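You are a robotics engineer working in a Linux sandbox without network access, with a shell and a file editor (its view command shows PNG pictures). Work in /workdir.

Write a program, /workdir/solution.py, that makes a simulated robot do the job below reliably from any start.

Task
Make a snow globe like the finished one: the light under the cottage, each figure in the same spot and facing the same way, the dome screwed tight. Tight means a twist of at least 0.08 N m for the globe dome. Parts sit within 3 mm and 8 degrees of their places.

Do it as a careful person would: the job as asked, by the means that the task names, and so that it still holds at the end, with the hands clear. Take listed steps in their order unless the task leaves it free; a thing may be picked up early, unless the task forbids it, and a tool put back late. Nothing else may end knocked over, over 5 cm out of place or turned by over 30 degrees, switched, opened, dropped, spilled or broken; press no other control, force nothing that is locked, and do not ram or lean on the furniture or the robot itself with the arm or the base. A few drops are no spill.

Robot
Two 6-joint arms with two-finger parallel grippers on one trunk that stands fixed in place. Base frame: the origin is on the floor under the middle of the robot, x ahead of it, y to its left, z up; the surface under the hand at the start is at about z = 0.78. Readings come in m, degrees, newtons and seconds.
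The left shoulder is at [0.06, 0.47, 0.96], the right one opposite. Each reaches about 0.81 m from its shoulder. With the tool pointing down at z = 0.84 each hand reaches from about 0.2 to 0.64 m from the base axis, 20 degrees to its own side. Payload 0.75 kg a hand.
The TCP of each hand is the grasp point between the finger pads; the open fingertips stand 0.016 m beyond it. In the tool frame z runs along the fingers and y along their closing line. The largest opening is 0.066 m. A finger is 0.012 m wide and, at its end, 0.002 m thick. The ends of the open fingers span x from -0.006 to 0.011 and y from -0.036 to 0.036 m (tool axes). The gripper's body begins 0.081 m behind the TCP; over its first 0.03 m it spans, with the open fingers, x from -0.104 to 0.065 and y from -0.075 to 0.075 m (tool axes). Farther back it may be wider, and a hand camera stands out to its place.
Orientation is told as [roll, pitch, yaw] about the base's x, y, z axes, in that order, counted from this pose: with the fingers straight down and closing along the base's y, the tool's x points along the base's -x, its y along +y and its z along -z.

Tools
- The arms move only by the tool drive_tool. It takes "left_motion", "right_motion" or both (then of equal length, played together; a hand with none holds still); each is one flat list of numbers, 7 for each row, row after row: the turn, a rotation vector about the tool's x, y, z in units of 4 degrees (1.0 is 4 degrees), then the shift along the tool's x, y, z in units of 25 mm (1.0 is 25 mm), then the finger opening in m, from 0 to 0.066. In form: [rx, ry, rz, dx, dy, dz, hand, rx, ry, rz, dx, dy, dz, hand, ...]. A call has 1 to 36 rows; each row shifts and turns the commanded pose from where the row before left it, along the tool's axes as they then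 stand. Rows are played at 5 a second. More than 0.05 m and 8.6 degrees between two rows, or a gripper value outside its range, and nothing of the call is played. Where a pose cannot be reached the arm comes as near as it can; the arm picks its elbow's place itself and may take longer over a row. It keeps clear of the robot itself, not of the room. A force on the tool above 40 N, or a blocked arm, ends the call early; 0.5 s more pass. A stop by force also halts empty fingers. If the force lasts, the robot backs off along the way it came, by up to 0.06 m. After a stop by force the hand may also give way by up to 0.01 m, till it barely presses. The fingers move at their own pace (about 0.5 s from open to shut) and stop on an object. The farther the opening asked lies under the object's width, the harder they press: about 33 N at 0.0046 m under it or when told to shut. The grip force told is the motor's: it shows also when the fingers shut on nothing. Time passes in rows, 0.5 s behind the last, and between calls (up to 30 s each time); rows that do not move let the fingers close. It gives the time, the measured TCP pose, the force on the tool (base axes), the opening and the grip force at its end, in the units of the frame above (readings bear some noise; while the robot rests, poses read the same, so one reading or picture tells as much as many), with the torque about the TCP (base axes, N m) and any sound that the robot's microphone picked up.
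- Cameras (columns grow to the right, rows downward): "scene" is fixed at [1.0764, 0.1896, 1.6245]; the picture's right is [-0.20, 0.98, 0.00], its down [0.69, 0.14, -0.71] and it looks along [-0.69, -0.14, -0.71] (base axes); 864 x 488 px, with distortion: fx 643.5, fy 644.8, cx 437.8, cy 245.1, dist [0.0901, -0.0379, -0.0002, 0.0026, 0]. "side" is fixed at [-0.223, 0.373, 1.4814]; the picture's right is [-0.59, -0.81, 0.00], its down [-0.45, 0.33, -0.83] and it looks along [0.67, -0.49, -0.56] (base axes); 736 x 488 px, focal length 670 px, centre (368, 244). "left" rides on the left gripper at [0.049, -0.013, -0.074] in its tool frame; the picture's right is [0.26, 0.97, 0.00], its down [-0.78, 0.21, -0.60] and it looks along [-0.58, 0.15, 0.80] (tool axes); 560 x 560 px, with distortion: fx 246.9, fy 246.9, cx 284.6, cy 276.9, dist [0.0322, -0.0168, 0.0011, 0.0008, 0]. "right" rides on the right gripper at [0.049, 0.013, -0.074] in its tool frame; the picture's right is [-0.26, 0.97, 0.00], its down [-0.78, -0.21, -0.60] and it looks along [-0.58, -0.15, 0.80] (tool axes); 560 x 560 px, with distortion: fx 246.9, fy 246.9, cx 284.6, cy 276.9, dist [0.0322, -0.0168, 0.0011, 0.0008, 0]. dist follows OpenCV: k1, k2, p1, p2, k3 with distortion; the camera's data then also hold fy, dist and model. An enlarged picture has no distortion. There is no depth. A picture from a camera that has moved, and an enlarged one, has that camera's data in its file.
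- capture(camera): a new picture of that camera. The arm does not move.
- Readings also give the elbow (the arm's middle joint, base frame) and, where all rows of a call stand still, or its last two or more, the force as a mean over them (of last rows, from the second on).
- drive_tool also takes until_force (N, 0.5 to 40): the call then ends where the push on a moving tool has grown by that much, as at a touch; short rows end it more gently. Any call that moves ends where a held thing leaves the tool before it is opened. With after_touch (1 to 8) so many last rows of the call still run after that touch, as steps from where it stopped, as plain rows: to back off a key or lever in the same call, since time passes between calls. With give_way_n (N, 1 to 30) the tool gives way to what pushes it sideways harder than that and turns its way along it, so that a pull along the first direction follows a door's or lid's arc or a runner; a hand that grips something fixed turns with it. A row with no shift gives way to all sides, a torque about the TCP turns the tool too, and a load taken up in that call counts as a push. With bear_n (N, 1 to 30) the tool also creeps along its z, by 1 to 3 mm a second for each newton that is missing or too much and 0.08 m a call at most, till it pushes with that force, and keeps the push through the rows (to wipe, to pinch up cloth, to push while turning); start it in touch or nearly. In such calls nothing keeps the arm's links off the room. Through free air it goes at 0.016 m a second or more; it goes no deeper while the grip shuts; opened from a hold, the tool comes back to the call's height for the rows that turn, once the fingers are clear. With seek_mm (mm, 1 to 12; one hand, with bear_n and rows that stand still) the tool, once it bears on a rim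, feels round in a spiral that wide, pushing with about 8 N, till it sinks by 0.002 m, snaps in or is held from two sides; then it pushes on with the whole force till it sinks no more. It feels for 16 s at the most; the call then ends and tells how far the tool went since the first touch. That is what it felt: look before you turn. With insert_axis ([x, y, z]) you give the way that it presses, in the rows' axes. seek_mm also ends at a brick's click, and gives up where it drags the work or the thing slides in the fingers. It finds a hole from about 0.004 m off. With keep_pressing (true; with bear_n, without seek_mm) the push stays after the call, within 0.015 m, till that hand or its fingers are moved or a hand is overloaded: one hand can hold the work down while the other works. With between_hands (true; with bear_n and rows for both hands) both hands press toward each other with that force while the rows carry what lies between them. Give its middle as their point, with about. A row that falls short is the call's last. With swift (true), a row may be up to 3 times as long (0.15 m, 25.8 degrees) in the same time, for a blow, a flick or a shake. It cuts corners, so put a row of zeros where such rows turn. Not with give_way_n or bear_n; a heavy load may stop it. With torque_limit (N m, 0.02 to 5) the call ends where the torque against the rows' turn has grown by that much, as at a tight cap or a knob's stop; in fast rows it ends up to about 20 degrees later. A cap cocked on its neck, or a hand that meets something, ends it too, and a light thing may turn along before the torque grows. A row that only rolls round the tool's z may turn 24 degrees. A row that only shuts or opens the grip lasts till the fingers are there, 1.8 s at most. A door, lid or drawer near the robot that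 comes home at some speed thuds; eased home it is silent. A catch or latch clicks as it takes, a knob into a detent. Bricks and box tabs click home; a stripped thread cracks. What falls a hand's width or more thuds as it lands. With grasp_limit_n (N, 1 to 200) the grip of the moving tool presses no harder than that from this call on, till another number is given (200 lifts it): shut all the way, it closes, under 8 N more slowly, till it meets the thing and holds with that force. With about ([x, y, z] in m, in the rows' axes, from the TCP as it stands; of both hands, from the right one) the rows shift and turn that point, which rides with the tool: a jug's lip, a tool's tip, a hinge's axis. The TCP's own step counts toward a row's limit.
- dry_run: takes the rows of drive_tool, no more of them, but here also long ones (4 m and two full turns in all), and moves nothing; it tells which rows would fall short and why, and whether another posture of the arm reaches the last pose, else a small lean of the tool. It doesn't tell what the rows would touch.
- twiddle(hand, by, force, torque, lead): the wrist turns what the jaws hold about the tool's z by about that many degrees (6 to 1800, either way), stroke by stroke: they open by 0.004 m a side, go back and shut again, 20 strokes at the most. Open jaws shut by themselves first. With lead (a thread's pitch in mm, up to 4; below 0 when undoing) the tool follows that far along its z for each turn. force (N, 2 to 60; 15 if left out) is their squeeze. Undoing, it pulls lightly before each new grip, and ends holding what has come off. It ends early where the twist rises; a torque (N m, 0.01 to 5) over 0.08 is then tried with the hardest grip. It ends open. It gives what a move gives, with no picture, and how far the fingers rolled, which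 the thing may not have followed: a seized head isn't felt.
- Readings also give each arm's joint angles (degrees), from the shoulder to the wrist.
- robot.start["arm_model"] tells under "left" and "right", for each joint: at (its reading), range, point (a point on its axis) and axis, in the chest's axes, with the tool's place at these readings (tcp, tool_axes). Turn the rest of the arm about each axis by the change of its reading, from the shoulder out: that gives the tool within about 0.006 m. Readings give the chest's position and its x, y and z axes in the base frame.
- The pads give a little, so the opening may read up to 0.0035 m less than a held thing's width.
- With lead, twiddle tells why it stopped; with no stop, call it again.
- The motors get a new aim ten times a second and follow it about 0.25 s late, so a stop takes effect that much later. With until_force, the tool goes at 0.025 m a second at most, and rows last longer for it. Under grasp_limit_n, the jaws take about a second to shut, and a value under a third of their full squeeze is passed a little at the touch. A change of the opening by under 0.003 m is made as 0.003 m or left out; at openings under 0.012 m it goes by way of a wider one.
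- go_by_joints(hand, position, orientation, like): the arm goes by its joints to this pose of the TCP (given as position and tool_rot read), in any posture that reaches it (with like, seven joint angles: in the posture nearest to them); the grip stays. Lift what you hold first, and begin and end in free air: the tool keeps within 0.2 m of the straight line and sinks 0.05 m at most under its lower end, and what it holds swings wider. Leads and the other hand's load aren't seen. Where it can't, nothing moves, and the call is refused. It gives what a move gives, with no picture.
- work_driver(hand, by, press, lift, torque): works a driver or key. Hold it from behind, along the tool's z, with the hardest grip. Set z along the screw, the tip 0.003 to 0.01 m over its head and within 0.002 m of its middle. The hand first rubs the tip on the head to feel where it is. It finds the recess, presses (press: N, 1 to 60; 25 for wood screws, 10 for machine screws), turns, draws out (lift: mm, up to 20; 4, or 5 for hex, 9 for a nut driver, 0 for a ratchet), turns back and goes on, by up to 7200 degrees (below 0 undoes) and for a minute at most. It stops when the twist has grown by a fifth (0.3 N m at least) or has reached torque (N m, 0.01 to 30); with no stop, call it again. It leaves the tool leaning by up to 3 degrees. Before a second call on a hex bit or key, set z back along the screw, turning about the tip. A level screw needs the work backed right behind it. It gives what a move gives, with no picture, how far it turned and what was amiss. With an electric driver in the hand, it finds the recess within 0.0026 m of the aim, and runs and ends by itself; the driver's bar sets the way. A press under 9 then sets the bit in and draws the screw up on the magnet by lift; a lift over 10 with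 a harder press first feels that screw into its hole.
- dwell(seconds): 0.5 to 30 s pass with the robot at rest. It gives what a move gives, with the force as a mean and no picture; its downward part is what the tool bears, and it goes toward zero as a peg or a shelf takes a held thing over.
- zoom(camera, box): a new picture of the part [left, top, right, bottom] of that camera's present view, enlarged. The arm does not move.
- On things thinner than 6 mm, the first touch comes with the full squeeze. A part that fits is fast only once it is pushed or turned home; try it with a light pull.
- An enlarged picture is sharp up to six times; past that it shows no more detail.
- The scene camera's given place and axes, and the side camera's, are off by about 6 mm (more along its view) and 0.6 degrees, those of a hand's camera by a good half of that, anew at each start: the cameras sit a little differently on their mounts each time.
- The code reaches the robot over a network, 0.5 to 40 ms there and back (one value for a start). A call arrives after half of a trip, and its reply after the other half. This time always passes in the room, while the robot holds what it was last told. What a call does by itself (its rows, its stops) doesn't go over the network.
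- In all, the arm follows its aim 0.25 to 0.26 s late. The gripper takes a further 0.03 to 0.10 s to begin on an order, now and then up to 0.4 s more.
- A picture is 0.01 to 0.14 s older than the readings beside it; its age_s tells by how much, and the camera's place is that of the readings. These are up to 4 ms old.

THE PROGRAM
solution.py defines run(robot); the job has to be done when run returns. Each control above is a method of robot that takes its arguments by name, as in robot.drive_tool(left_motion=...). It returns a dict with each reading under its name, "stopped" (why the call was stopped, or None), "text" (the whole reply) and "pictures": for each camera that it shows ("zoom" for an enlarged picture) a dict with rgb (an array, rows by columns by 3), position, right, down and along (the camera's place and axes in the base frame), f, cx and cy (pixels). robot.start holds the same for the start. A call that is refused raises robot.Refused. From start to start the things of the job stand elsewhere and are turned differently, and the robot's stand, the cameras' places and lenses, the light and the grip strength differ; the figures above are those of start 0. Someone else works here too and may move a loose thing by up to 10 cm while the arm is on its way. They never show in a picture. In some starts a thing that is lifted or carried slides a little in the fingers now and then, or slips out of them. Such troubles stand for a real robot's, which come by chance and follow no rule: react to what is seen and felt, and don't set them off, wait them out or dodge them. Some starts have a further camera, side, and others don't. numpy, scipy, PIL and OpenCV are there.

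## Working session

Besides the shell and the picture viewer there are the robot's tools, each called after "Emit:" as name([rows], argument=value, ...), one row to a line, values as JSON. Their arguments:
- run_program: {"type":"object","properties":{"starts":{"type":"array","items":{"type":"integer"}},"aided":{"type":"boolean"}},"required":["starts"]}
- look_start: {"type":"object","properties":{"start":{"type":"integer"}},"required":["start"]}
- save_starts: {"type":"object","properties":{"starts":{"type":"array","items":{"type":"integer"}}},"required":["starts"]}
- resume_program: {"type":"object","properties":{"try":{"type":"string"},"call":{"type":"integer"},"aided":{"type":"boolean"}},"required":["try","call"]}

Start 0 reads:
time: 0.0
left_position: [0.3305, 0.1274, 1.031]
left_tool_rot: [0.6, 0.5, -0.1]
left_ft_force: [0.0, 0.4, 0.1]
left_torque: [-0.01, 0.06, 0.01]
left_grip_width: 0.066
left_finger_force: 0.1
left_joint angles: [51.7, 15.9, 0.0, 74.4, 0.0, 90.5, 51.6]
left_elbow: [0.146, 0.361, 1.2321]
right_position: [0.3548, -0.2211, 1.036]
right_tool_rot: [-0.4, 0.6, 0.1]
right_ft_force: [0.6, -0.1, 0.0]
right_torque: [0.01, 0.07, 0.0]
right_grip_width: 0.066
right_finger_force: 0.1
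right_joint angles: [40.2, 5.7, 0.0, 87.6, 0.1, 87.5, 40.0]
right_elbow: [0.1278, -0.4129, 1.2531]
chest position: [0.0001, 0.0001, 0.9599]
chest axes: [[1.0, -0.0002, 0.0], [0.0002, 1.0, 0.0], [0.0, 0.0, 1.0]]
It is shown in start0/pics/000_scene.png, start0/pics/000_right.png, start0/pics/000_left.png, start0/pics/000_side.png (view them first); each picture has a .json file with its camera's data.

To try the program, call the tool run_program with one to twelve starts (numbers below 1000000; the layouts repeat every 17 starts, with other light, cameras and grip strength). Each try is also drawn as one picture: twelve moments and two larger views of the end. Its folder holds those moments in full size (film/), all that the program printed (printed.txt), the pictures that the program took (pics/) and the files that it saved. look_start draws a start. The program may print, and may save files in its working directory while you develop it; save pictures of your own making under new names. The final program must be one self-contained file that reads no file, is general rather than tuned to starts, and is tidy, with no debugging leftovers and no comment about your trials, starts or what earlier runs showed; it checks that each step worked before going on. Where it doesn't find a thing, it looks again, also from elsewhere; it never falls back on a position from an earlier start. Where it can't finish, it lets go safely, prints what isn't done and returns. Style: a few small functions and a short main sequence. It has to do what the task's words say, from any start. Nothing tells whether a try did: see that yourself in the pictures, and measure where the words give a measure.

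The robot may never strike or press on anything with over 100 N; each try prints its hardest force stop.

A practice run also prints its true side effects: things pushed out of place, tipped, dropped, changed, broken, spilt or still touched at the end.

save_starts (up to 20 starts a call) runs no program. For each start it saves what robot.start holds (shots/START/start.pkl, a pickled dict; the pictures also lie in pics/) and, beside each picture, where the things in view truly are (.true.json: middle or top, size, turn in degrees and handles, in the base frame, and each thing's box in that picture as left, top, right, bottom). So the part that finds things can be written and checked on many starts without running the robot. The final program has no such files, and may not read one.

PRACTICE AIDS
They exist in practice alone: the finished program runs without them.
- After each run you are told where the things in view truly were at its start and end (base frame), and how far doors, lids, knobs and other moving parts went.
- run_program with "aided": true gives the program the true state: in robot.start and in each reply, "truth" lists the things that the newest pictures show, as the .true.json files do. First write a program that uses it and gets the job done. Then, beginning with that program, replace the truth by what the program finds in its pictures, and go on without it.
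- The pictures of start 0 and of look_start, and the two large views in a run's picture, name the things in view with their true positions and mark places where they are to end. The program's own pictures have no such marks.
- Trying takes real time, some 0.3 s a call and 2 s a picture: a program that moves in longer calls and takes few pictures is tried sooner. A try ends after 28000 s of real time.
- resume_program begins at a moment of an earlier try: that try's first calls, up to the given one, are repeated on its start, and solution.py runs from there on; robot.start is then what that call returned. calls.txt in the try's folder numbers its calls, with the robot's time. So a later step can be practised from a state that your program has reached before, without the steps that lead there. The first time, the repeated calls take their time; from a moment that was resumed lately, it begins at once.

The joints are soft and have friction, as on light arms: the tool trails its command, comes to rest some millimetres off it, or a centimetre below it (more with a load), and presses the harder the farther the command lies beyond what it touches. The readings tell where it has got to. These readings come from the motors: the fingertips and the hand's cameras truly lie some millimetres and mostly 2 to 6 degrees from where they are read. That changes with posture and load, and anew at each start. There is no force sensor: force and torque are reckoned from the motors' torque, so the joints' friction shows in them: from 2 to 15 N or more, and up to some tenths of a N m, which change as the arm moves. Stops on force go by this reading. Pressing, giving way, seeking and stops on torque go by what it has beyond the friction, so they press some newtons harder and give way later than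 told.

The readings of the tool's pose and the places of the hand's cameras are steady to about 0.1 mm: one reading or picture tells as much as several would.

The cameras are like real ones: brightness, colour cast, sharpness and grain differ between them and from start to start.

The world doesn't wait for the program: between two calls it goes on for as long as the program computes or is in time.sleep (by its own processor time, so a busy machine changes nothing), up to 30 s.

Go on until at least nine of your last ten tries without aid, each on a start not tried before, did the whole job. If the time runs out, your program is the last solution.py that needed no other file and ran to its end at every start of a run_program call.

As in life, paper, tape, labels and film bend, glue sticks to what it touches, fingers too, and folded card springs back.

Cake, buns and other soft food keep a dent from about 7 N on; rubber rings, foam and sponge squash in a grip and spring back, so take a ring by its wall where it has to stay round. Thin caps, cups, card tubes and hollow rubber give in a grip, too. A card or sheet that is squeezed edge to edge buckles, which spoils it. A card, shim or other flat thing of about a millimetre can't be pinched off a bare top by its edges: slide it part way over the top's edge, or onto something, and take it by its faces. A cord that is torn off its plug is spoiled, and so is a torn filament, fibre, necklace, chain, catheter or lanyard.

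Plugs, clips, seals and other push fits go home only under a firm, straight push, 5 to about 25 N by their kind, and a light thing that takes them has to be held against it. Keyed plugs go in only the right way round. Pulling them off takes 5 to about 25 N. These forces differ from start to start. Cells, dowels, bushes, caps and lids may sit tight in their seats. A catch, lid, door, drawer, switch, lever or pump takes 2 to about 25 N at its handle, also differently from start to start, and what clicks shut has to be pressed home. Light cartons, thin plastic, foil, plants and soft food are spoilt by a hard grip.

```bash
cd /workdir; ls -laR . | head -50; cat start0/pics/*.json; nproc; python3 -V; pip list 2>/dev/null
```

```text
.:
total 16
drwxr-xr-x  4 agent agent 4096 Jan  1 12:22 .
drwxr-xr-x 22 root  root  4096 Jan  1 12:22 ..
drwxr-xr-x  2 agent agent 4096 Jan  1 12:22 pics
drwxr-xr-x  3 agent agent 4096 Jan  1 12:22 start0

./pics:
total 8
drwxr-xr-x 2 agent agent 4096 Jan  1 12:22 .
drwxr-xr-x 4 agent agent 4096 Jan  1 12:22 ..

./start0:
total 12
drwxr-xr-x 3 agent agent 4096 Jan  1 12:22 .
drwxr-xr-x 4 agent agent 4096 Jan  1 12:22 ..
drwxr-xr-x 2 agent agent 4096 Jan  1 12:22 pics

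./start0/pics:
total 2376
drwxr-xr-x 2 agent agent   4096 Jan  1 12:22 .
drwxr-xr-x 3 agent agent   4096 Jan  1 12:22 ..
-rw-r--r-- 1 agent agent    274 Jan  1  1970 000_left.json
-rw-r--r-- 1 agent agent 481629 Jan  1  1970 000_left.png
-rw-r--r-- 1 agent agent    279 Jan  1  1970 000_right.json
-rw-r--r-- 1 agent agent 474991 Jan  1  1970 000_right.png
-rw-r--r-- 1 agent agent    277 Jan  1  1970 000_scene.json
-rw-r--r-- 1 agent agent 797215 Jan  1  1970 000_scene.png
-rw-r--r-- 1 agent agent    198 Jan  1  1970 000_side.json
-rw-r--r-- 1 agent agent 649324 Jan  1  1970 000_side.png
{"position": [0.2822, 0.1135, 1.1059], "right": [-0.255, 0.9669, 0.0132], "down": [0.7822, 0.1982, 0.5906], "along": [0.5685, 0.161, -0.8068], "f": 246.9, "cx": 284.6, "cy": 276.9, "fy": 246.9, "dist": [0.0322, -0.0168, 0.0011, 0.0008, 0], "model": "radial", "age_s": 0.109}{"position": [0.3059, -0.2075, 1.1104], "right": [0.2542, 0.9671, -0.0095], "down": [0.7832, -0.2001, 0.5887], "along": [0.5674, -0.1571, -0.8083], "f": 246.9, "cx": 284.6, "cy": 276.9, "fy": 246.9, "dist": [0.0322, -0.0168, 0.0011, 0.0008, 0], "model": "radial", "age_s": 0.101}{"position": [1.0764, 0.1896, 1.6245], "right": [-0.2033, 0.9791, 0.0], "down": [0.6916, 0.1436, -0.7079], "along": [-0.6931, -0.1439, -0.7063], "f": 643.5, "cx": 437.8, "cy": 245.1, "fy": 644.8, "dist": [0.0901, -0.0379, -0.0002, 0.0026, 0], "model": "radial", "age_s": 0.098}{"position": [-0.223, 0.373, 1.4814], "right": [-0.5918, -0.8061, 0.0], "down": [-0.4524, 0.3321, -0.8277], "along": [0.6672, -0.4898, -0.5612], "f": 670.4, "cx": 368.0, "cy": 244.0, "age_s": 0.121}2
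Python 3.13.15
```

View /workdir/start0/pics/000_scene.png

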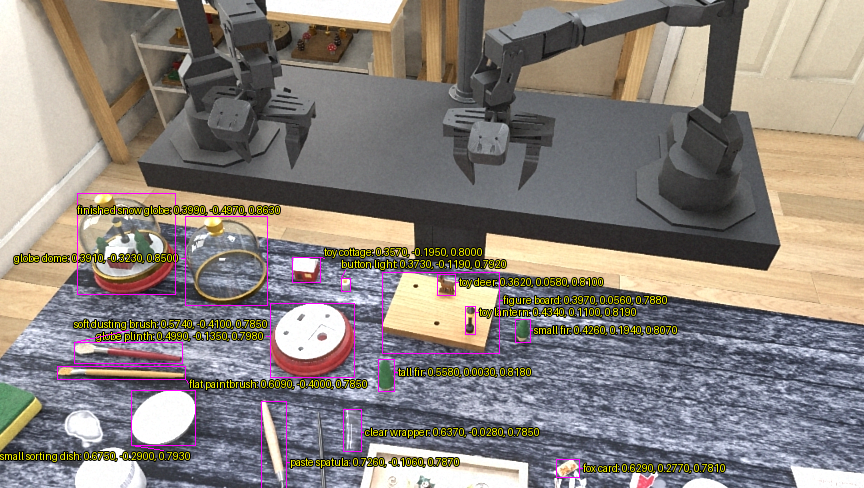

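View /workdir/start0/pics/000_right.png

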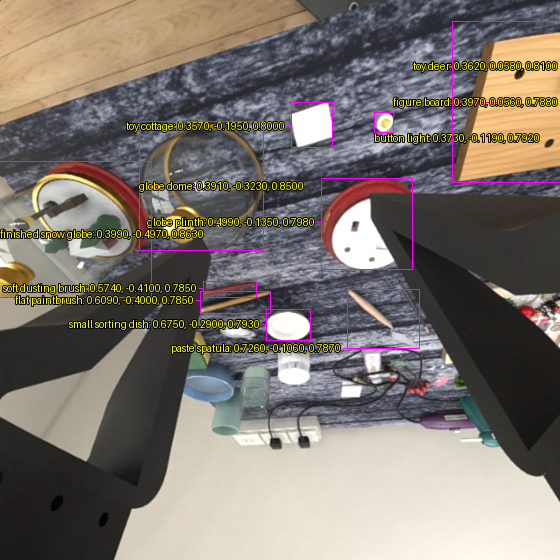

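View /workdir/start0/pics/000_left.png

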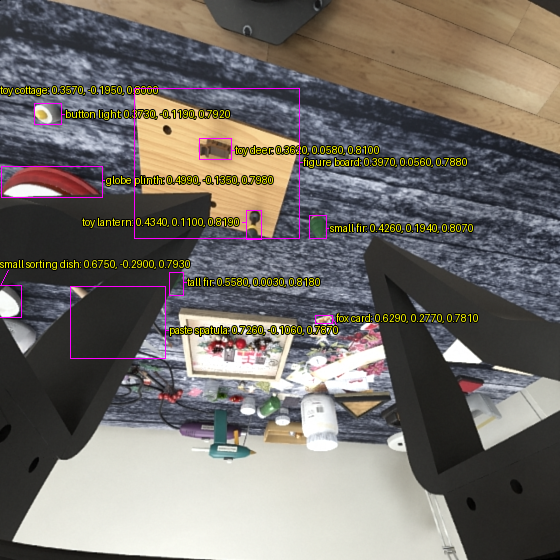

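View /workdir/start0/pics/000_side.png

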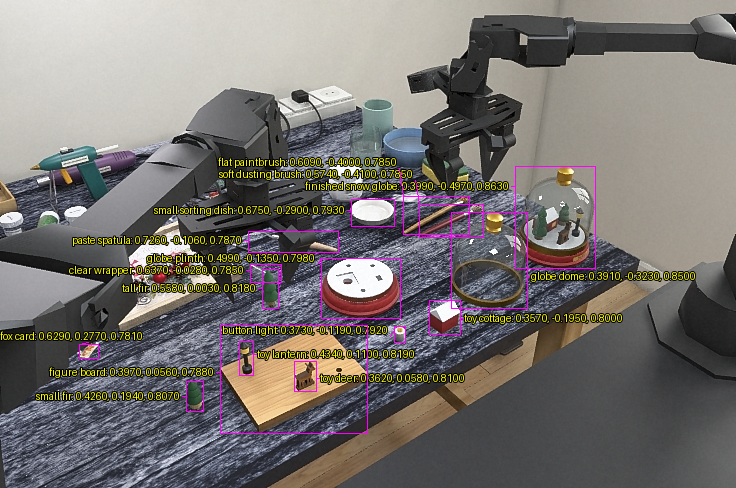

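Emit:
save_starts(starts=[0,1,2,3,4,5,6,7,8,9,10,11,12,13,14,15,16])

```text
shots/0: start.pkl, pics/000_scene.true.json, pics/000_right.true.json, pics/000_left.true.json, pics/000_side.true.json
shots/1: start.pkl, pics/000_scene.true.json, pics/000_right.true.json, pics/000_left.true.json, pics/000_side.true.json
shots/2: start.pkl, pics/000_scene.true.json, pics/000_right.true.json, pics/000_left.true.json, pics/000_side.true.json
shots/3: start.pkl, pics/000_scene.true.json, pics/000_right.true.json, pics/000_left.true.json, pics/000_side.true.json
shots/4: start.pkl, pics/000_scene.true.json, pics/000_right.true.json, pics/000_left.true.json, pics/000_side.true.json
shots/5: start.pkl, pics/000_scene.true.json, pics/000_right.true.json, pics/000_left.true.json, pics/000_side.true.json
shots/6: start.pkl, pics/000_scene.true.json, pics/000_right.true.json, pics/000_left.true.json, pics/000_side.true.json
shots/7: start.pkl, pics/000_scene.true.json, pics/000_right.true.json, pics/000_left.true.json, pics/000_side.true.json
shots/8: start.pkl, pics/000_scene.true.json, pics/000_right.true.json, pics/000_left.true.json, pics/000_side.true.json
shots/9: start.pkl, pics/000_scene.true.json, pics/000_right.true.json, pics/000_left.true.json, pics/000_side.true.json
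shots/10: start.pkl, pics/000_scene.true.json, pics/000_right.true.json, pics/000_left.true.json, pics/000_side.true.json
shots/11: start.pkl, pics/000_scene.true.json, pics/000_right.true.json, pics/000_left.true.json, pics/000_side.true.json
shots/12: start.pkl, pics/000_scene.true.json, pics/000_right.true.json, pics/000_left.true.json, pics/000_side.true.json
shots/13: start.pkl, pics/000_scene.true.json, pics/000_right.true.json, pics/000_left.true.json, pics/000_side.true.json
shots/14: start.pkl, pics/000_scene.true.json, pics/000_right.true.json, pics/000_left.true.json, pics/000_side.true.json
shots/15: start.pkl, pics/000_scene.true.json, pics/000_right.true.json, pics/000_left.true.json, pics/000_side.true.json
shots/16: start.pkl, pics/000_scene.true.json, pics/000_right.true.json, pics/000_left.true.json, pics/000_side.true.json
```

```bash
cd /workdir; ls; ls shots shots/0 shots/0/pics; python3 -c "
import cv2,scipy,numpy,PIL;print(cv2.__version__,scipy.__version__,numpy.__version__,PIL.__version__)"; free -g; python3 -m pip list 2>/dev/null; which gcc cc g++
```

```text
pics
shots
start0
shots:
0
1
10
11
12
13
14
15
16
2
3
4
5
6
7
8
9

shots/0:
pics
start.pkl

shots/0/pics:
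000_left.json
000_left.png
000_left.true.json
000_right.json
000_right.png
000_right.true.json
000_scene.json
000_scene.png
000_scene.true.json
000_side.json
000_side.png
000_side.true.json
4.12.0 1.16.1 2.3.5 12.3.0
               total        used        free      shared  buff/cache   available
Mem:               3           0           3           0           0           3
Swap:              0           0           0which: no gcc in (/usr/local/sbin:/usr/local/bin:/usr/sbin:/usr/bin:/sbin:/bin)
which: no cc in (/usr/local/sbin:/usr/local/bin:/usr/sbin:/usr/bin:/sbin:/bin)
which: no g++ in (/usr/local/sbin:/usr/local/bin:/usr/sbin:/usr/bin:/sbin:/bin)
```

```bash
cd /workdir; cat shots/0/pics/000_scene.true.json; echo; python3 -c "
import pickle
s=pickle.load(open('shots/0/start.pkl','rb'))
for k,v in s.items():
    if k=='pictures':
        for c,p in v.items(): print(c,{a:(b if a!='rgb' else b.shape) for a,b in p.items()})
    else: print(k,repr(v))
"
```

```text
{"time_s": 0.0, "things": [{"name": "globe plinth", "centre": [0.499, -0.135, 0.798], "size": [0.132, 0.132, 0.036], "yaw": -16.0, "tilt": 0, "foot_top_z": [0.78, 0.816], "box": [270, 303, 354, 377]}, {"name": "button light", "centre": [0.373, -0.119, 0.792], "size": [0.016, 0.016, 0.024], "yaw": -84.0, "tilt": 0, "foot_top_z": [0.78, 0.804], "box": [341, 278, 350, 291]}, {"name": "toy cottage", "centre": [0.357, -0.195, 0.8], "size": [0.038, 0.032, 0.041], "yaw": 93.0, "tilt": 0, "foot_top_z": [0.78, 0.821], "box": [292, 257, 320, 282]}, {"name": "tall fir", "centre": [0.558, 0.003, 0.818], "size": [0.026, 0.026, 0.076], "yaw": -49.0, "tilt": 0, "foot_top_z": [0.78, 0.855], "box": [378, 359, 394, 391]}, {"name": "small fir", "centre": [0.426, 0.194, 0.807], "size": [0.022, 0.022, 0.054], "yaw": 72.0, "tilt":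 0, "foot_top_z": [0.78, 0.833], "box": [515, 319, 530, 342]}, {"name": "toy deer", "centre": [0.362, 0.058, 0.81], "size": [0.03, 0.008, 0.047], "yaw": -93.0, "tilt": 0, "foot_top_z": [0.786, 0.834], "box": [437, 274, 455, 295]}, {"name": "toy lantern", "centre": [0.434, 0.11, 0.819], "size": [0.014, 0.014, 0.066], "yaw": -93.0, "tilt": 0, "foot_top_z": [0.786, 0.852], "box": [465, 306, 475, 334]}, {"name": "globe dome", "centre": [0.391, -0.323, 0.85], "size": [0.12, 0.12, 0.141], "yaw": 7.0, "tilt": 0, "foot_top_z": [0.78, 0.921], "box": [185, 216, 267, 305]}, {"name": "figure board", "centre": [0.397, 0.056, 0.788], "size": [0.17, 0.125, 0.016], "yaw": -93.0, "tilt": 0, "foot_top_z": [0.78, 0.796], "box": [382, 272, 499, 353]}, {"name": "finished snow globe", "centre": [0.399, -0.497, 0.863], "size": [0.132, 0.132, 0.166], "yaw": -85.0, "tilt": 0, "foot_top_z": [0.78, 0.946], "box": [77, 193, 175, 294]}, {"name": "soft dusting brush", "centre": [0.574, -0.41, 0.785], "size": [0.17, 0.023, 0.011], "yaw": -87.0, "tilt": 9, "foot_top_z": [0.778, 0.793], "box": [74, 342, 182, 363]}, {"name": "flat paintbrush", "centre": [0.609, -0.4, 0.785], "size": [0.19, 0.014, 0.009], "yaw": -82.0, "tilt": 9, "foot_top_z": [0.779, 0.79], "box": [57, 366, 185, 379]}, {"name": "small sorting dish", "centre": [0.675, -0.29, 0.793], "size": [0.084, 0.082, 0.026], "yaw": -90.0, "tilt": 0, "foot_top_z": [0.78, 0.805], "box": [131, 390, 195, 445]}, {"name": "paste spatula", "centre": [0.726, -0.106, 0.787], "size": [0.248, 0.028, 0.015], "yaw": -147.0, "tilt": 0, "foot_top_z": [0.78, 0.795], "box": [261, 401, 286, 493]}, {"name": "fox card", "centre": [0.629, 0.277, 0.781], "size": [0.03, 0.014, 0.001], "yaw": -48.0, "tilt": 0, "foot_top_z": [0.78, 0.781], "box": [556, 459, 579, 477]}, {"name":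 "clear wrapper", "centre": [0.637, -0.028, 0.785], "corners": [[0.669, -0.027, 0.787], [0.665, -0.011, 0.781], [0.603, -0.024, 0.78], [0.611, -0.049, 0.78]], "top_z": 0.793, "own_corners": [[0.603, -0.024, 0.78], [0.611, -0.049, 0.78], [0.67, -0.025, 0.78], [0.665, -0.011, 0.781]], "lies_open": 0.72, "box": [343, 409, 361, 451]}]}
stopped None
text 'time: 0.0\nleft_position: [0.3305, 0.1274, 1.031]\nleft_tool_rot: [0.6, 0.5, -0.1]\nleft_ft_force: [0.0, 0.4, 0.1]\nleft_torque: [-0.01, 0.06, 0.01]\nleft_grip_width: 0.066\nleft_finger_force: 0.1\nleft_joint angles: [51.7, 15.9, 0.0, 74.4, 0.0, 90.5, 51.6]\nleft_elbow: [0.146, 0.361, 1.2321]\nright_position: [0.3548, -0.2211, 1.036]\nright_tool_rot: [-0.4, 0.6, 0.1]\nright_ft_force: [0.6, -0.1, 0.0]\nright_torque: [0.01, 0.07, 0.0]\nright_grip_width: 0.066\nright_finger_force: 0.1\nright_joint angles: [40.2, 5.7, 0.0, 87.6, 0.1, 87.5, 40.0]\nright_elbow: [0.1278, -0.4129, 1.2531]\nchest position: [0.0001, 0.0001, 0.9599]\nchest axes: [[1.0, -0.0002, 0.0], [0.0002, 1.0, 0.0], [0.0, 0.0, 1.0]]'
time 0.0
left_position [0.3305, 0.1274, 1.031]
left_tool_rot [0.6, 0.5, -0.1]
left_ft_force [0.0, 0.4, 0.1]
left_torque [-0.01, 0.06, 0.01]
left_grip_width 0.066
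left_finger_force 0.1
left_joint angles [51.7, 15.9, 0.0, 74.4, 0.0, 90.5, 51.6]
left_elbow [0.146, 0.361, 1.2321]
right_position [0.3548, -0.2211, 1.036]
right_tool_rot [-0.4, 0.6, 0.1]
right_ft_force [0.6, -0.1, 0.0]
right_torque [0.01, 0.07, 0.0]
right_grip_width 0.066
right_finger_force 0.1
right_joint angles [40.2, 5.7, 0.0, 87.6, 0.1, 87.5, 40.0]
right_elbow [0.1278, -0.4129, 1.2531]
chest position [0.0001, 0.0001, 0.9599]
chest axes [[1.0, -0.0002, 0.0], [0.0002, 1.0, 0.0], [0.0, 0.0, 1.0]]
scene {'position': array([1.0764, 0.1896, 1.6245]), 'right': array([-0.2033,  0.9791,  0.    ]), 'down': array([ 0.6916,  0.1436, -0.7079]), 'along': array([-0.6931, -0.1439, -0.7063]), 'f': 643.5, 'cx': 437.8, 'cy': 245.1, 'fy': 644.8, 'dist': array([ 0.0901, -0.0379, -0.0002,  0.0026,  0.    ]), 'model': 'radial', 'age_s': 0.098, 'rgb': (488, 864, 3)}
right {'position': array([ 0.3059, -0.2075,  1.1104]), 'right': array([ 0.2542,  0.9671, -0.0095]), 'down': array([ 0.7832, -0.2001,  0.5887]), 'along': array([ 0.5674, -0.1571, -0.8083]), 'f': 246.9, 'cx': 284.6, 'cy': 276.9, 'fy': 246.9, 'dist': array([ 0.0322, -0.0168,  0.0011,  0.0008,  0.    ]), 'model': 'radial', 'age_s': 0.101, 'rgb': (560, 560, 3)}
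left {'position': array([0.2822, 0.1135, 1.1059]), 'right': array([-0.255 ,  0.9669,  0.0132]), 'down': array([0.7822, 0.1982, 0.5906]), 'along': array([ 0.5685,  0.161 , -0.8068]), 'f': 246.9, 'cx': 284.6, 'cy': 276.9, 'fy': 246.9, 'dist': array([ 0.0322, -0.0168,  0.0011,  0.0008,  0.    ]), 'model': 'radial', 'age_s': 0.109, 'rgb': (560, 560, 3)}
side {'position': array([-0.223 ,  0.373 ,  1.4814]), 'right': array([-0.5918, -0.8061,  0.    ]), 'down': array([-0.4524,  0.3321, -0.8277]), 'along': array([ 0.6672, -0.4898, -0.5612]), 'f': 670.4, 'cx': 368.0, 'cy': 244.0, 'age_s': 0.121, 'rgb': (488, 736, 3)}
arm_model {'left': {'at': [51.72, 15.87, 0.0, 74.43, 0.02, 90.54, 51.6], 'range': [[-175.0, 175.0], [-104.0, 70.0], [0.0, 0.0], [2.0, 178.0], [-175.0, 175.0], [-105.0, 126.0], [-175.0, 175.0]], 'point': [[0.06, 0.47, -0.0481], [0.06, 0.47, 0.0], [0.06, 0.47, 0.0], [0.1463, 0.3607, 0.2723], [0.2702, 0.2037, 0.2713], [0.3322, 0.1252, 0.2708], [0.3312, 0.1263, 0.166]], 'axis': [[0.0, 0.0, -1.0], [0.785, 0.6195, 0.0], [0.0, 0.0, 0.0], [0.785, 0.6195, 0.0], [-0.6195, 0.785, 0.0051], [0.785, 0.6195, -0.0003], [0.0092, -0.0112, 0.9999]], 'slides': [False, False, False, False, False, False, False], 'tcp': [0.3304, 0.1274, 0.071], 'tool_axes': [[-1.0, 0.0012, 0.0084], [0.0013, 0.9999, 0.0111], [-0.0084, 0.0112, -0.9999]]}, 'right': {'at': [40.15, 5.66, 0.0, 87.57, 0.1, 87.48, 40.02], 'range': [[-175.0, 175.0], [-104.0, 70.0], [0.0, 0.0], [2.0, 178.0], [-175.0, 175.0], [-105.0, 126.0], [-175.0, 175.0]], 'point': [[0.06, -0.47, -0.048], [0.06, -0.47, 0.0], [0.06, -0.47, 0.0], [0.1279, -0.4127, 0.2927], [0.2805, -0.284, 0.2814], [0.3568, -0.2196, 0.2758], [0.3557, -0.2203, 0.1711]], 'axis': [[0.0, 0.0, 1.0], [-0.6448, 0.7643, 0.0], [0.0, 0.0, 0.0], [-0.6448, 0.7643, 0.0], [0.7631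, 0.6438, -0.0562], [-0.6448, 0.7644, 0.0018], [-0.0105, -0.0066, -0.9999]], 'slides': [False, False, False, False, False, False, False], 'tcp': [0.3548, -0.2209, 0.0761], 'tool_axes': [[-1.0, -0.0015, 0.0097], [-0.0015, 1.0, -0.0065], [-0.0097, -0.0065, -0.9999]]}}
```

View /workdir/shots/0/pics/000_scene.png

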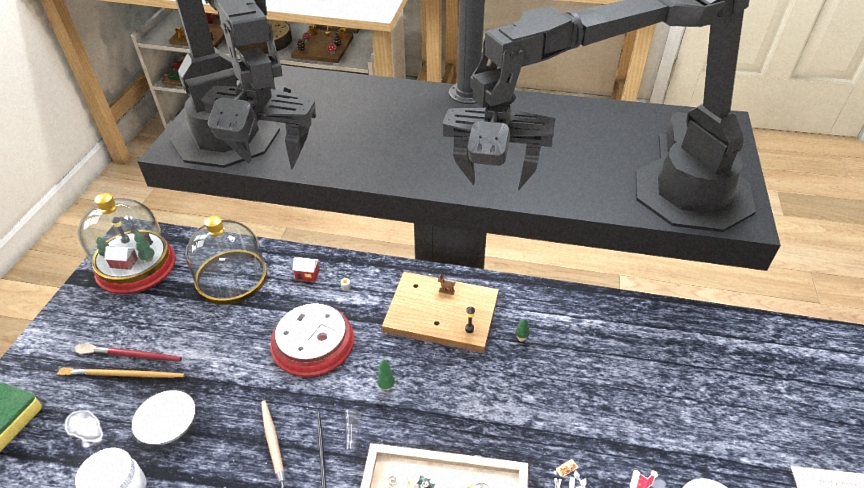

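```bash
cd /workdir; mkdir -p dev; cat > dev/mont.py <<'E'
import cv2,sys,numpy as np
def mont(fs,out,cols,scale=1.0,labels=None):
    ims=[cv2.imread(f) if isinstance(f,str) else f for f in fs]
    ims=[cv2.resize(i,None,fx=scale,fy=scale,interpolation=cv2.INTER_AREA if scale<1 else cv2.INTER_CUBIC) for i in ims]
    h=max(i.shape[0] for i in ims);w=max(i.shape[1] for i in ims)
    rows=(len(ims)+cols-1)//cols
    M=np.zeros((rows*h,cols*w,3),np.uint8)
    for k,i in enumerate(ims):
        M[k//cols*h:k//cols*h+i.shape[0],k%cols*w:k%cols*w+i.shape[1]]=i
        if labels: cv2.putText(M,str(labels[k]),(k%cols*w+4,k//cols*h+18),0,0.6,(0,255,255),2)
    cv2.imwrite(out,M)
if __name__=='__main__':
    mont(sys.argv[4:],sys.argv[1],int(sys.argv[2]),float(sys.argv[3]),[f.split('/')[-1][:-4] for f in sys.argv[4:]])
E
cd dev; python3 -c "
from mont import *
mont([f'../shots/{i}/pics/000_scene.png' for i in range(1,7)],'m1.png',2,1,range(1,7))
mont([f'../shots/{i}/pics/000_scene.png' for i in range(7,13)],'m2.png',2,1,range(7,13))
mont([f'../shots/{i}/pics/000_scene.png' for i in range(13,17)],'m3.png',2,1,range(13,17))
"
cd ..; python3 -c "
import json,glob,pickle
for i in range(17):
    T={}
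    for f in glob.glob(f'shots/{i}/pics/*.true.json'):
        for t in json.load(open(f))['things']: T[t['name']]=t
    s=pickle.load(open(f'shots/{i}/start.pkl','rb'))
    print(i,s['chest position'],s['chest axes'][0],list(s['pictures']),s['pictures']['scene']['position'],s['left_position'],s['right_position'])
    for n in ['globe plinth','finished snow globe','globe dome','figure board','button light','toy cottage','tall fir','small fir','toy deer','toy lantern']:
        t=T.get(n)
        print('   ',n,t and (t['centre'],t['size'],t['yaw'],t['tilt'],t['foot_top_z']))
        T.pop(n,0)
    print('    others',list(T))
" > dev/truth.txt; head -75 dev/truth.txt
```

```text
0 [0.0001, 0.0001, 0.9599] [1.0, -0.0002, 0.0] ['scene', 'right', 'left', 'side'] [1.0764 0.1896 1.6245] [0.3305, 0.1274, 1.031] [0.3548, -0.2211, 1.036]
    globe plinth ([0.499, -0.135, 0.798], [0.132, 0.132, 0.036], -16.0, 0, [0.78, 0.816])
    finished snow globe ([0.399, -0.497, 0.863], [0.132, 0.132, 0.166], -85.0, 0, [0.78, 0.946])
    globe dome ([0.391, -0.323, 0.85], [0.12, 0.12, 0.141], 7.0, 0, [0.78, 0.921])
    figure board ([0.397, 0.056, 0.788], [0.17, 0.125, 0.016], -93.0, 0, [0.78, 0.796])
    button light ([0.373, -0.119, 0.792], [0.016, 0.016, 0.024], -84.0, 0, [0.78, 0.804])
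    toy cottage ([0.357, -0.195, 0.8], [0.038, 0.032, 0.041], 93.0, 0, [0.78, 0.821])
    tall fir ([0.558, 0.003, 0.818], [0.026, 0.026, 0.076], -49.0, 0, [0.78, 0.855])
    small fir ([0.426, 0.194, 0.807], [0.022, 0.022, 0.054], 72.0, 0, [0.78, 0.833])
    toy deer ([0.362, 0.058, 0.81], [0.03, 0.008, 0.047], -93.0, 0, [0.786, 0.834])
    toy lantern ([0.434, 0.11, 0.819], [0.014, 0.014, 0.066], -93.0, 0, [0.786, 0.852])
    others ['soft dusting brush', 'flat paintbrush', 'small sorting dish', 'paste spatula', 'fox card', 'clear wrapper']
1 [-0.0001, 0.0001, 0.96] [1.0, 0.0, 0.0] ['scene', 'right', 'left', 'side'] [1.0572 0.2746 1.4199] [0.3303, 0.1281, 1.0247] [0.364, -0.2064, 1.0325]
    globe plinth ([0.428, -0.128, 0.798], [0.132, 0.132, 0.036], -92.0, 0, [0.78, 0.816])
    finished snow globe ([0.367, -0.495, 0.863], [0.132, 0.132, 0.166], -106.0, 0, [0.78, 0.946])
    globe dome ([0.396, -0.314, 0.85], [0.12, 0.12, 0.141], -113.0, 0, [0.78, 0.921])
    figure board ([0.317, 0.046, 0.788], [0.17, 0.125, 0.016], -91.0, 0, [0.78, 0.796])
    button light ([0.292, -0.185, 0.792], [0.016, 0.016, 0.024], 124.0, 0, [0.78, 0.804])
    toy cottage ([0.356, -0.009, 0.816], [0.038, 0.032, 0.041], 164.0, 0, [0.796, 0.837])
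    tall fir ([0.482, -0.025, 0.818], [0.026, 0.026, 0.076], -92.0, 0, [0.78, 0.855])
    small fir ([0.419, 0.087, 0.807], [0.022, 0.022, 0.054], -104.0, 0, [0.78, 0.833])
    toy deer ([0.282, 0.046, 0.81], [0.03, 0.008, 0.047], -91.0, 0, [0.786, 0.834])
    toy lantern ([0.353, 0.1, 0.819], [0.014, 0.014, 0.066], -91.0, 0, [0.786, 0.852])
    others ['soft dusting brush', 'small sorting dish', 'paste spatula', 'flat paintbrush', 'clear wrapper', 'fox card']
2 [0.0, 0.0001, 0.9601] [1.0, -0.0002, 0.0] ['scene', 'right', 'left', 'side'] [0.9986 0.3508 1.7694] [0.3962, 0.6055, 0.9896] [0.3023, -0.3243, 1.0794]
    globe plinth ([0.489, -0.247, 0.798], [0.132, 0.132, 0.036], -113.0, 0, [0.78, 0.816])
    finished snow globe ([0.454, -0.564, 0.863], [0.132, 0.132, 0.166], -91.0, 0, [0.78, 0.946])
    globe dome ([0.511, -0.416, 0.85], [0.12, 0.12, 0.141], -90.0, 0, [0.78, 0.921])
    figure board ([0.45, -0.05, 0.788], [0.17, 0.125, 0.016], -90.0, 0, [0.78, 0.796])
    button light ([0.468, 0.052, 0.792], [0.016, 0.016, 0.024], -103.0, 0, [0.78, 0.804])
    toy cottage ([0.355, 0.048, 0.8], [0.038, 0.032, 0.041], 28.0, 0, [0.78, 0.821])
    tall fir ([0.364, -0.167, 0.818], [0.026, 0.026, 0.076], -7.0, 0, [0.78, 0.855])
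    small fir ([0.39, -0.402, 0.807], [0.022, 0.022, 0.054], 33.0, 0, [0.78, 0.833])
    toy deer ([0.415, -0.051, 0.81], [0.03, 0.008, 0.047], -90.0, 0, [0.786, 0.834])
    toy lantern ([0.485, 0.005, 0.819], [0.014, 0.014, 0.066], -90.0, 0, [0.786, 0.852])
    others ['greeting card', 'patterned paper sheet', 'foam tape roll']
3 [-0.0, -0.0, 0.9599] [1.0, 0.0, 0.0] ['scene', 'right', 'left', 'side'] [-0.1991  0.2053  1.5962] [0.3471, 0.0715, 1.037] [0.3349, -0.2501, 1.0288]
    globe plinth ([0.365, -0.176, 0.798], [0.132, 0.132, 0.036], 180.0, 0, [0.78, 0.816])
    finished snow globe ([0.327, -0.503, 0.863], [0.132, 0.132, 0.166], -85.0, 0, [0.78, 0.946])
    globe dome ([0.345, -0.337, 0.85], [0.12, 0.12, 0.141], -13.0, 0, [0.78, 0.921])
    figure board ([0.347, 0.029, 0.788], [0.17, 0.125, 0.016], -88.0, 0, [0.78, 0.796])
    button light ([0.481, -0.04, 0.792], [0.016, 0.016, 0.024], 101.0, 0, [0.78, 0.804])
    toy cottage ([0.472, 0.112, 0.8], [0.038, 0.032, 0.041], -68.0, 0, [0.78, 0.821])
    tall fir ([0.409, 0.251, 0.818], [0.026, 0.026, 0.076], -139.0, 0, [0.78, 0.855])
    small fir ([0.461, -0.266, 0.807], [0.022, 0.022, 0.054], -163.0, 0, [0.78, 0.833])
    toy deer ([0.312, 0.027, 0.81], [0.03, 0.008, 0.047], -88.0, 0, [0.786, 0.834])
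    toy lantern ([0.38, 0.085, 0.819], [0.014, 0.014, 0.066], -88.0, 0, [0.786, 0.852])
    others ['soft dusting brush', 'clear wrapper', 'flat paintbrush', 'small sorting dish', 'paste spatula', 'fox card']
4 [0.0, -0.0, 0.9599] [1.0, -0.0002, 0.0] ['scene', 'right', 'left', 'side'] [0.8312 0.327  1.6775] [0.3397, 0.0996, 1.0015] [0.3588, -0.2157, 1.023]
    globe plinth ([0.38, -0.177, 0.798], [0.132, 0.132, 0.036], -93.0, 0, [0.78, 0.816])
    finished snow globe None
    globe dome ([0.334, -0.36, 0.85], [0.12, 0.12, 0.141], 131.0, 0, [0.78, 0.921])
    figure board ([0.367, 0.013, 0.788], [0.17, 0.125, 0.016], -89.0, 0, [0.78, 0.796])
    button light ([0.461, -0.064, 0.792], [0.016, 0.016, 0.024], 61.0, 0, [0.78, 0.804])
    toy cottage ([0.368, 0.146, 0.8], [0.038, 0.032, 0.041], -46.0, 0, [0.78, 0.821])
    tall fir ([0.502, -0.263, 0.818], [0.026, 0.026, 0.076], -57.0, 0, [0.78, 0.855])
    small fir ([0.513, -0.187, 0.807], [0.022, 0.022, 0.054], 140.0, 0, [0.78, 0.833])
    toy deer ([0.332, 0.012, 0.81], [0.03, 0.008, 0.047], -89.0, 0, [0.786, 0.834])
    toy lantern ([0.401, 0.069, 0.819], [0.014, 0.014, 0.066], -89.0, 0, [0.786, 0.852])
    others ['fox card', 'clear wrapper', 'paste spatula', 'frosted paper sprig', 'small sorting dish', 'paper deer cutout', 'soft dusting brush']
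5 [-0.0001, 0.0001, 0.9598] [1.0, 0.0, 0.0] ['scene', 'right', 'left', 'side'] [-0.1789 -0.1003  1.6079] [0.3003, 0.1892, 1.1] [0.3402, -0.097, 1.0017]
    globe plinth ([0.477, -0.115, 0.798], [0.132, 0.132, 0.036], 102.0, 0, [0.78, 0.816])
    finished snow globe ([0.456, -0.433, 0.863], [0.132, 0.132, 0.166], -76.0, 0, [0.78, 0.946])
    globe dome ([0.362, -0.274, 0.85], [0.12, 0.12, 0.141], -89.0, 0, [0.78, 0.921])
    figure board ([0.378, 0.085, 0.788], [0.17, 0.125, 0.016], -85.0, 0, [0.78, 0.796])
    button light ([0.316, -0.174, 0.792], [0.016, 0.016, 0.024], 172.0, 0, [0.78, 0.804])
    toy cottage ([0.497, 0.074, 0.8], [0.038, 0.032, 0.041], -76.0, 0, [0.78, 0.821])
    tall fir ([0.336, -0.048, 0.818], [0.026, 0.026, 0.076], -103.0, 0, [0.78, 0.855])
    small fir ([0.464, 0.205, 0.807], [0.022, 0.022, 0.054], 8.0, 0, [0.78, 0.833])
    toy deer ([0.343, 0.081, 0.81], [0.03, 0.008, 0.047], -85.0, 0, [0.786, 0.834])
    toy lantern ([0.408, 0.143, 0.819], [0.014, 0.014, 0.066], -85.0, 0, [0.786, 0.852])
    others ['clear wrapper', 'paste spatula', 'soft dusting brush', 'small sorting dish', 'flat paintbrush', 'fine paintbrush']
6 [0.0002, 0.0, 0.96] [1.0, -0.0002, 0.0] ['scene', 'right', 'left', 'side'] [0.7582 0.547  1.5412] [0.2613, 0.1273, 1.1006] [0.2755, -0.0897, 1.0567]
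    globe plinth ([0.4, -0.074, 0.798], [0.132, 0.132, 0.036], 89.0, 0, [0.78, 0.816])
    finished snow globe ([0.375, -0.444, 0.863], [0.132, 0.132, 0.166], -77.0, 0, [0.78, 0.946])
```

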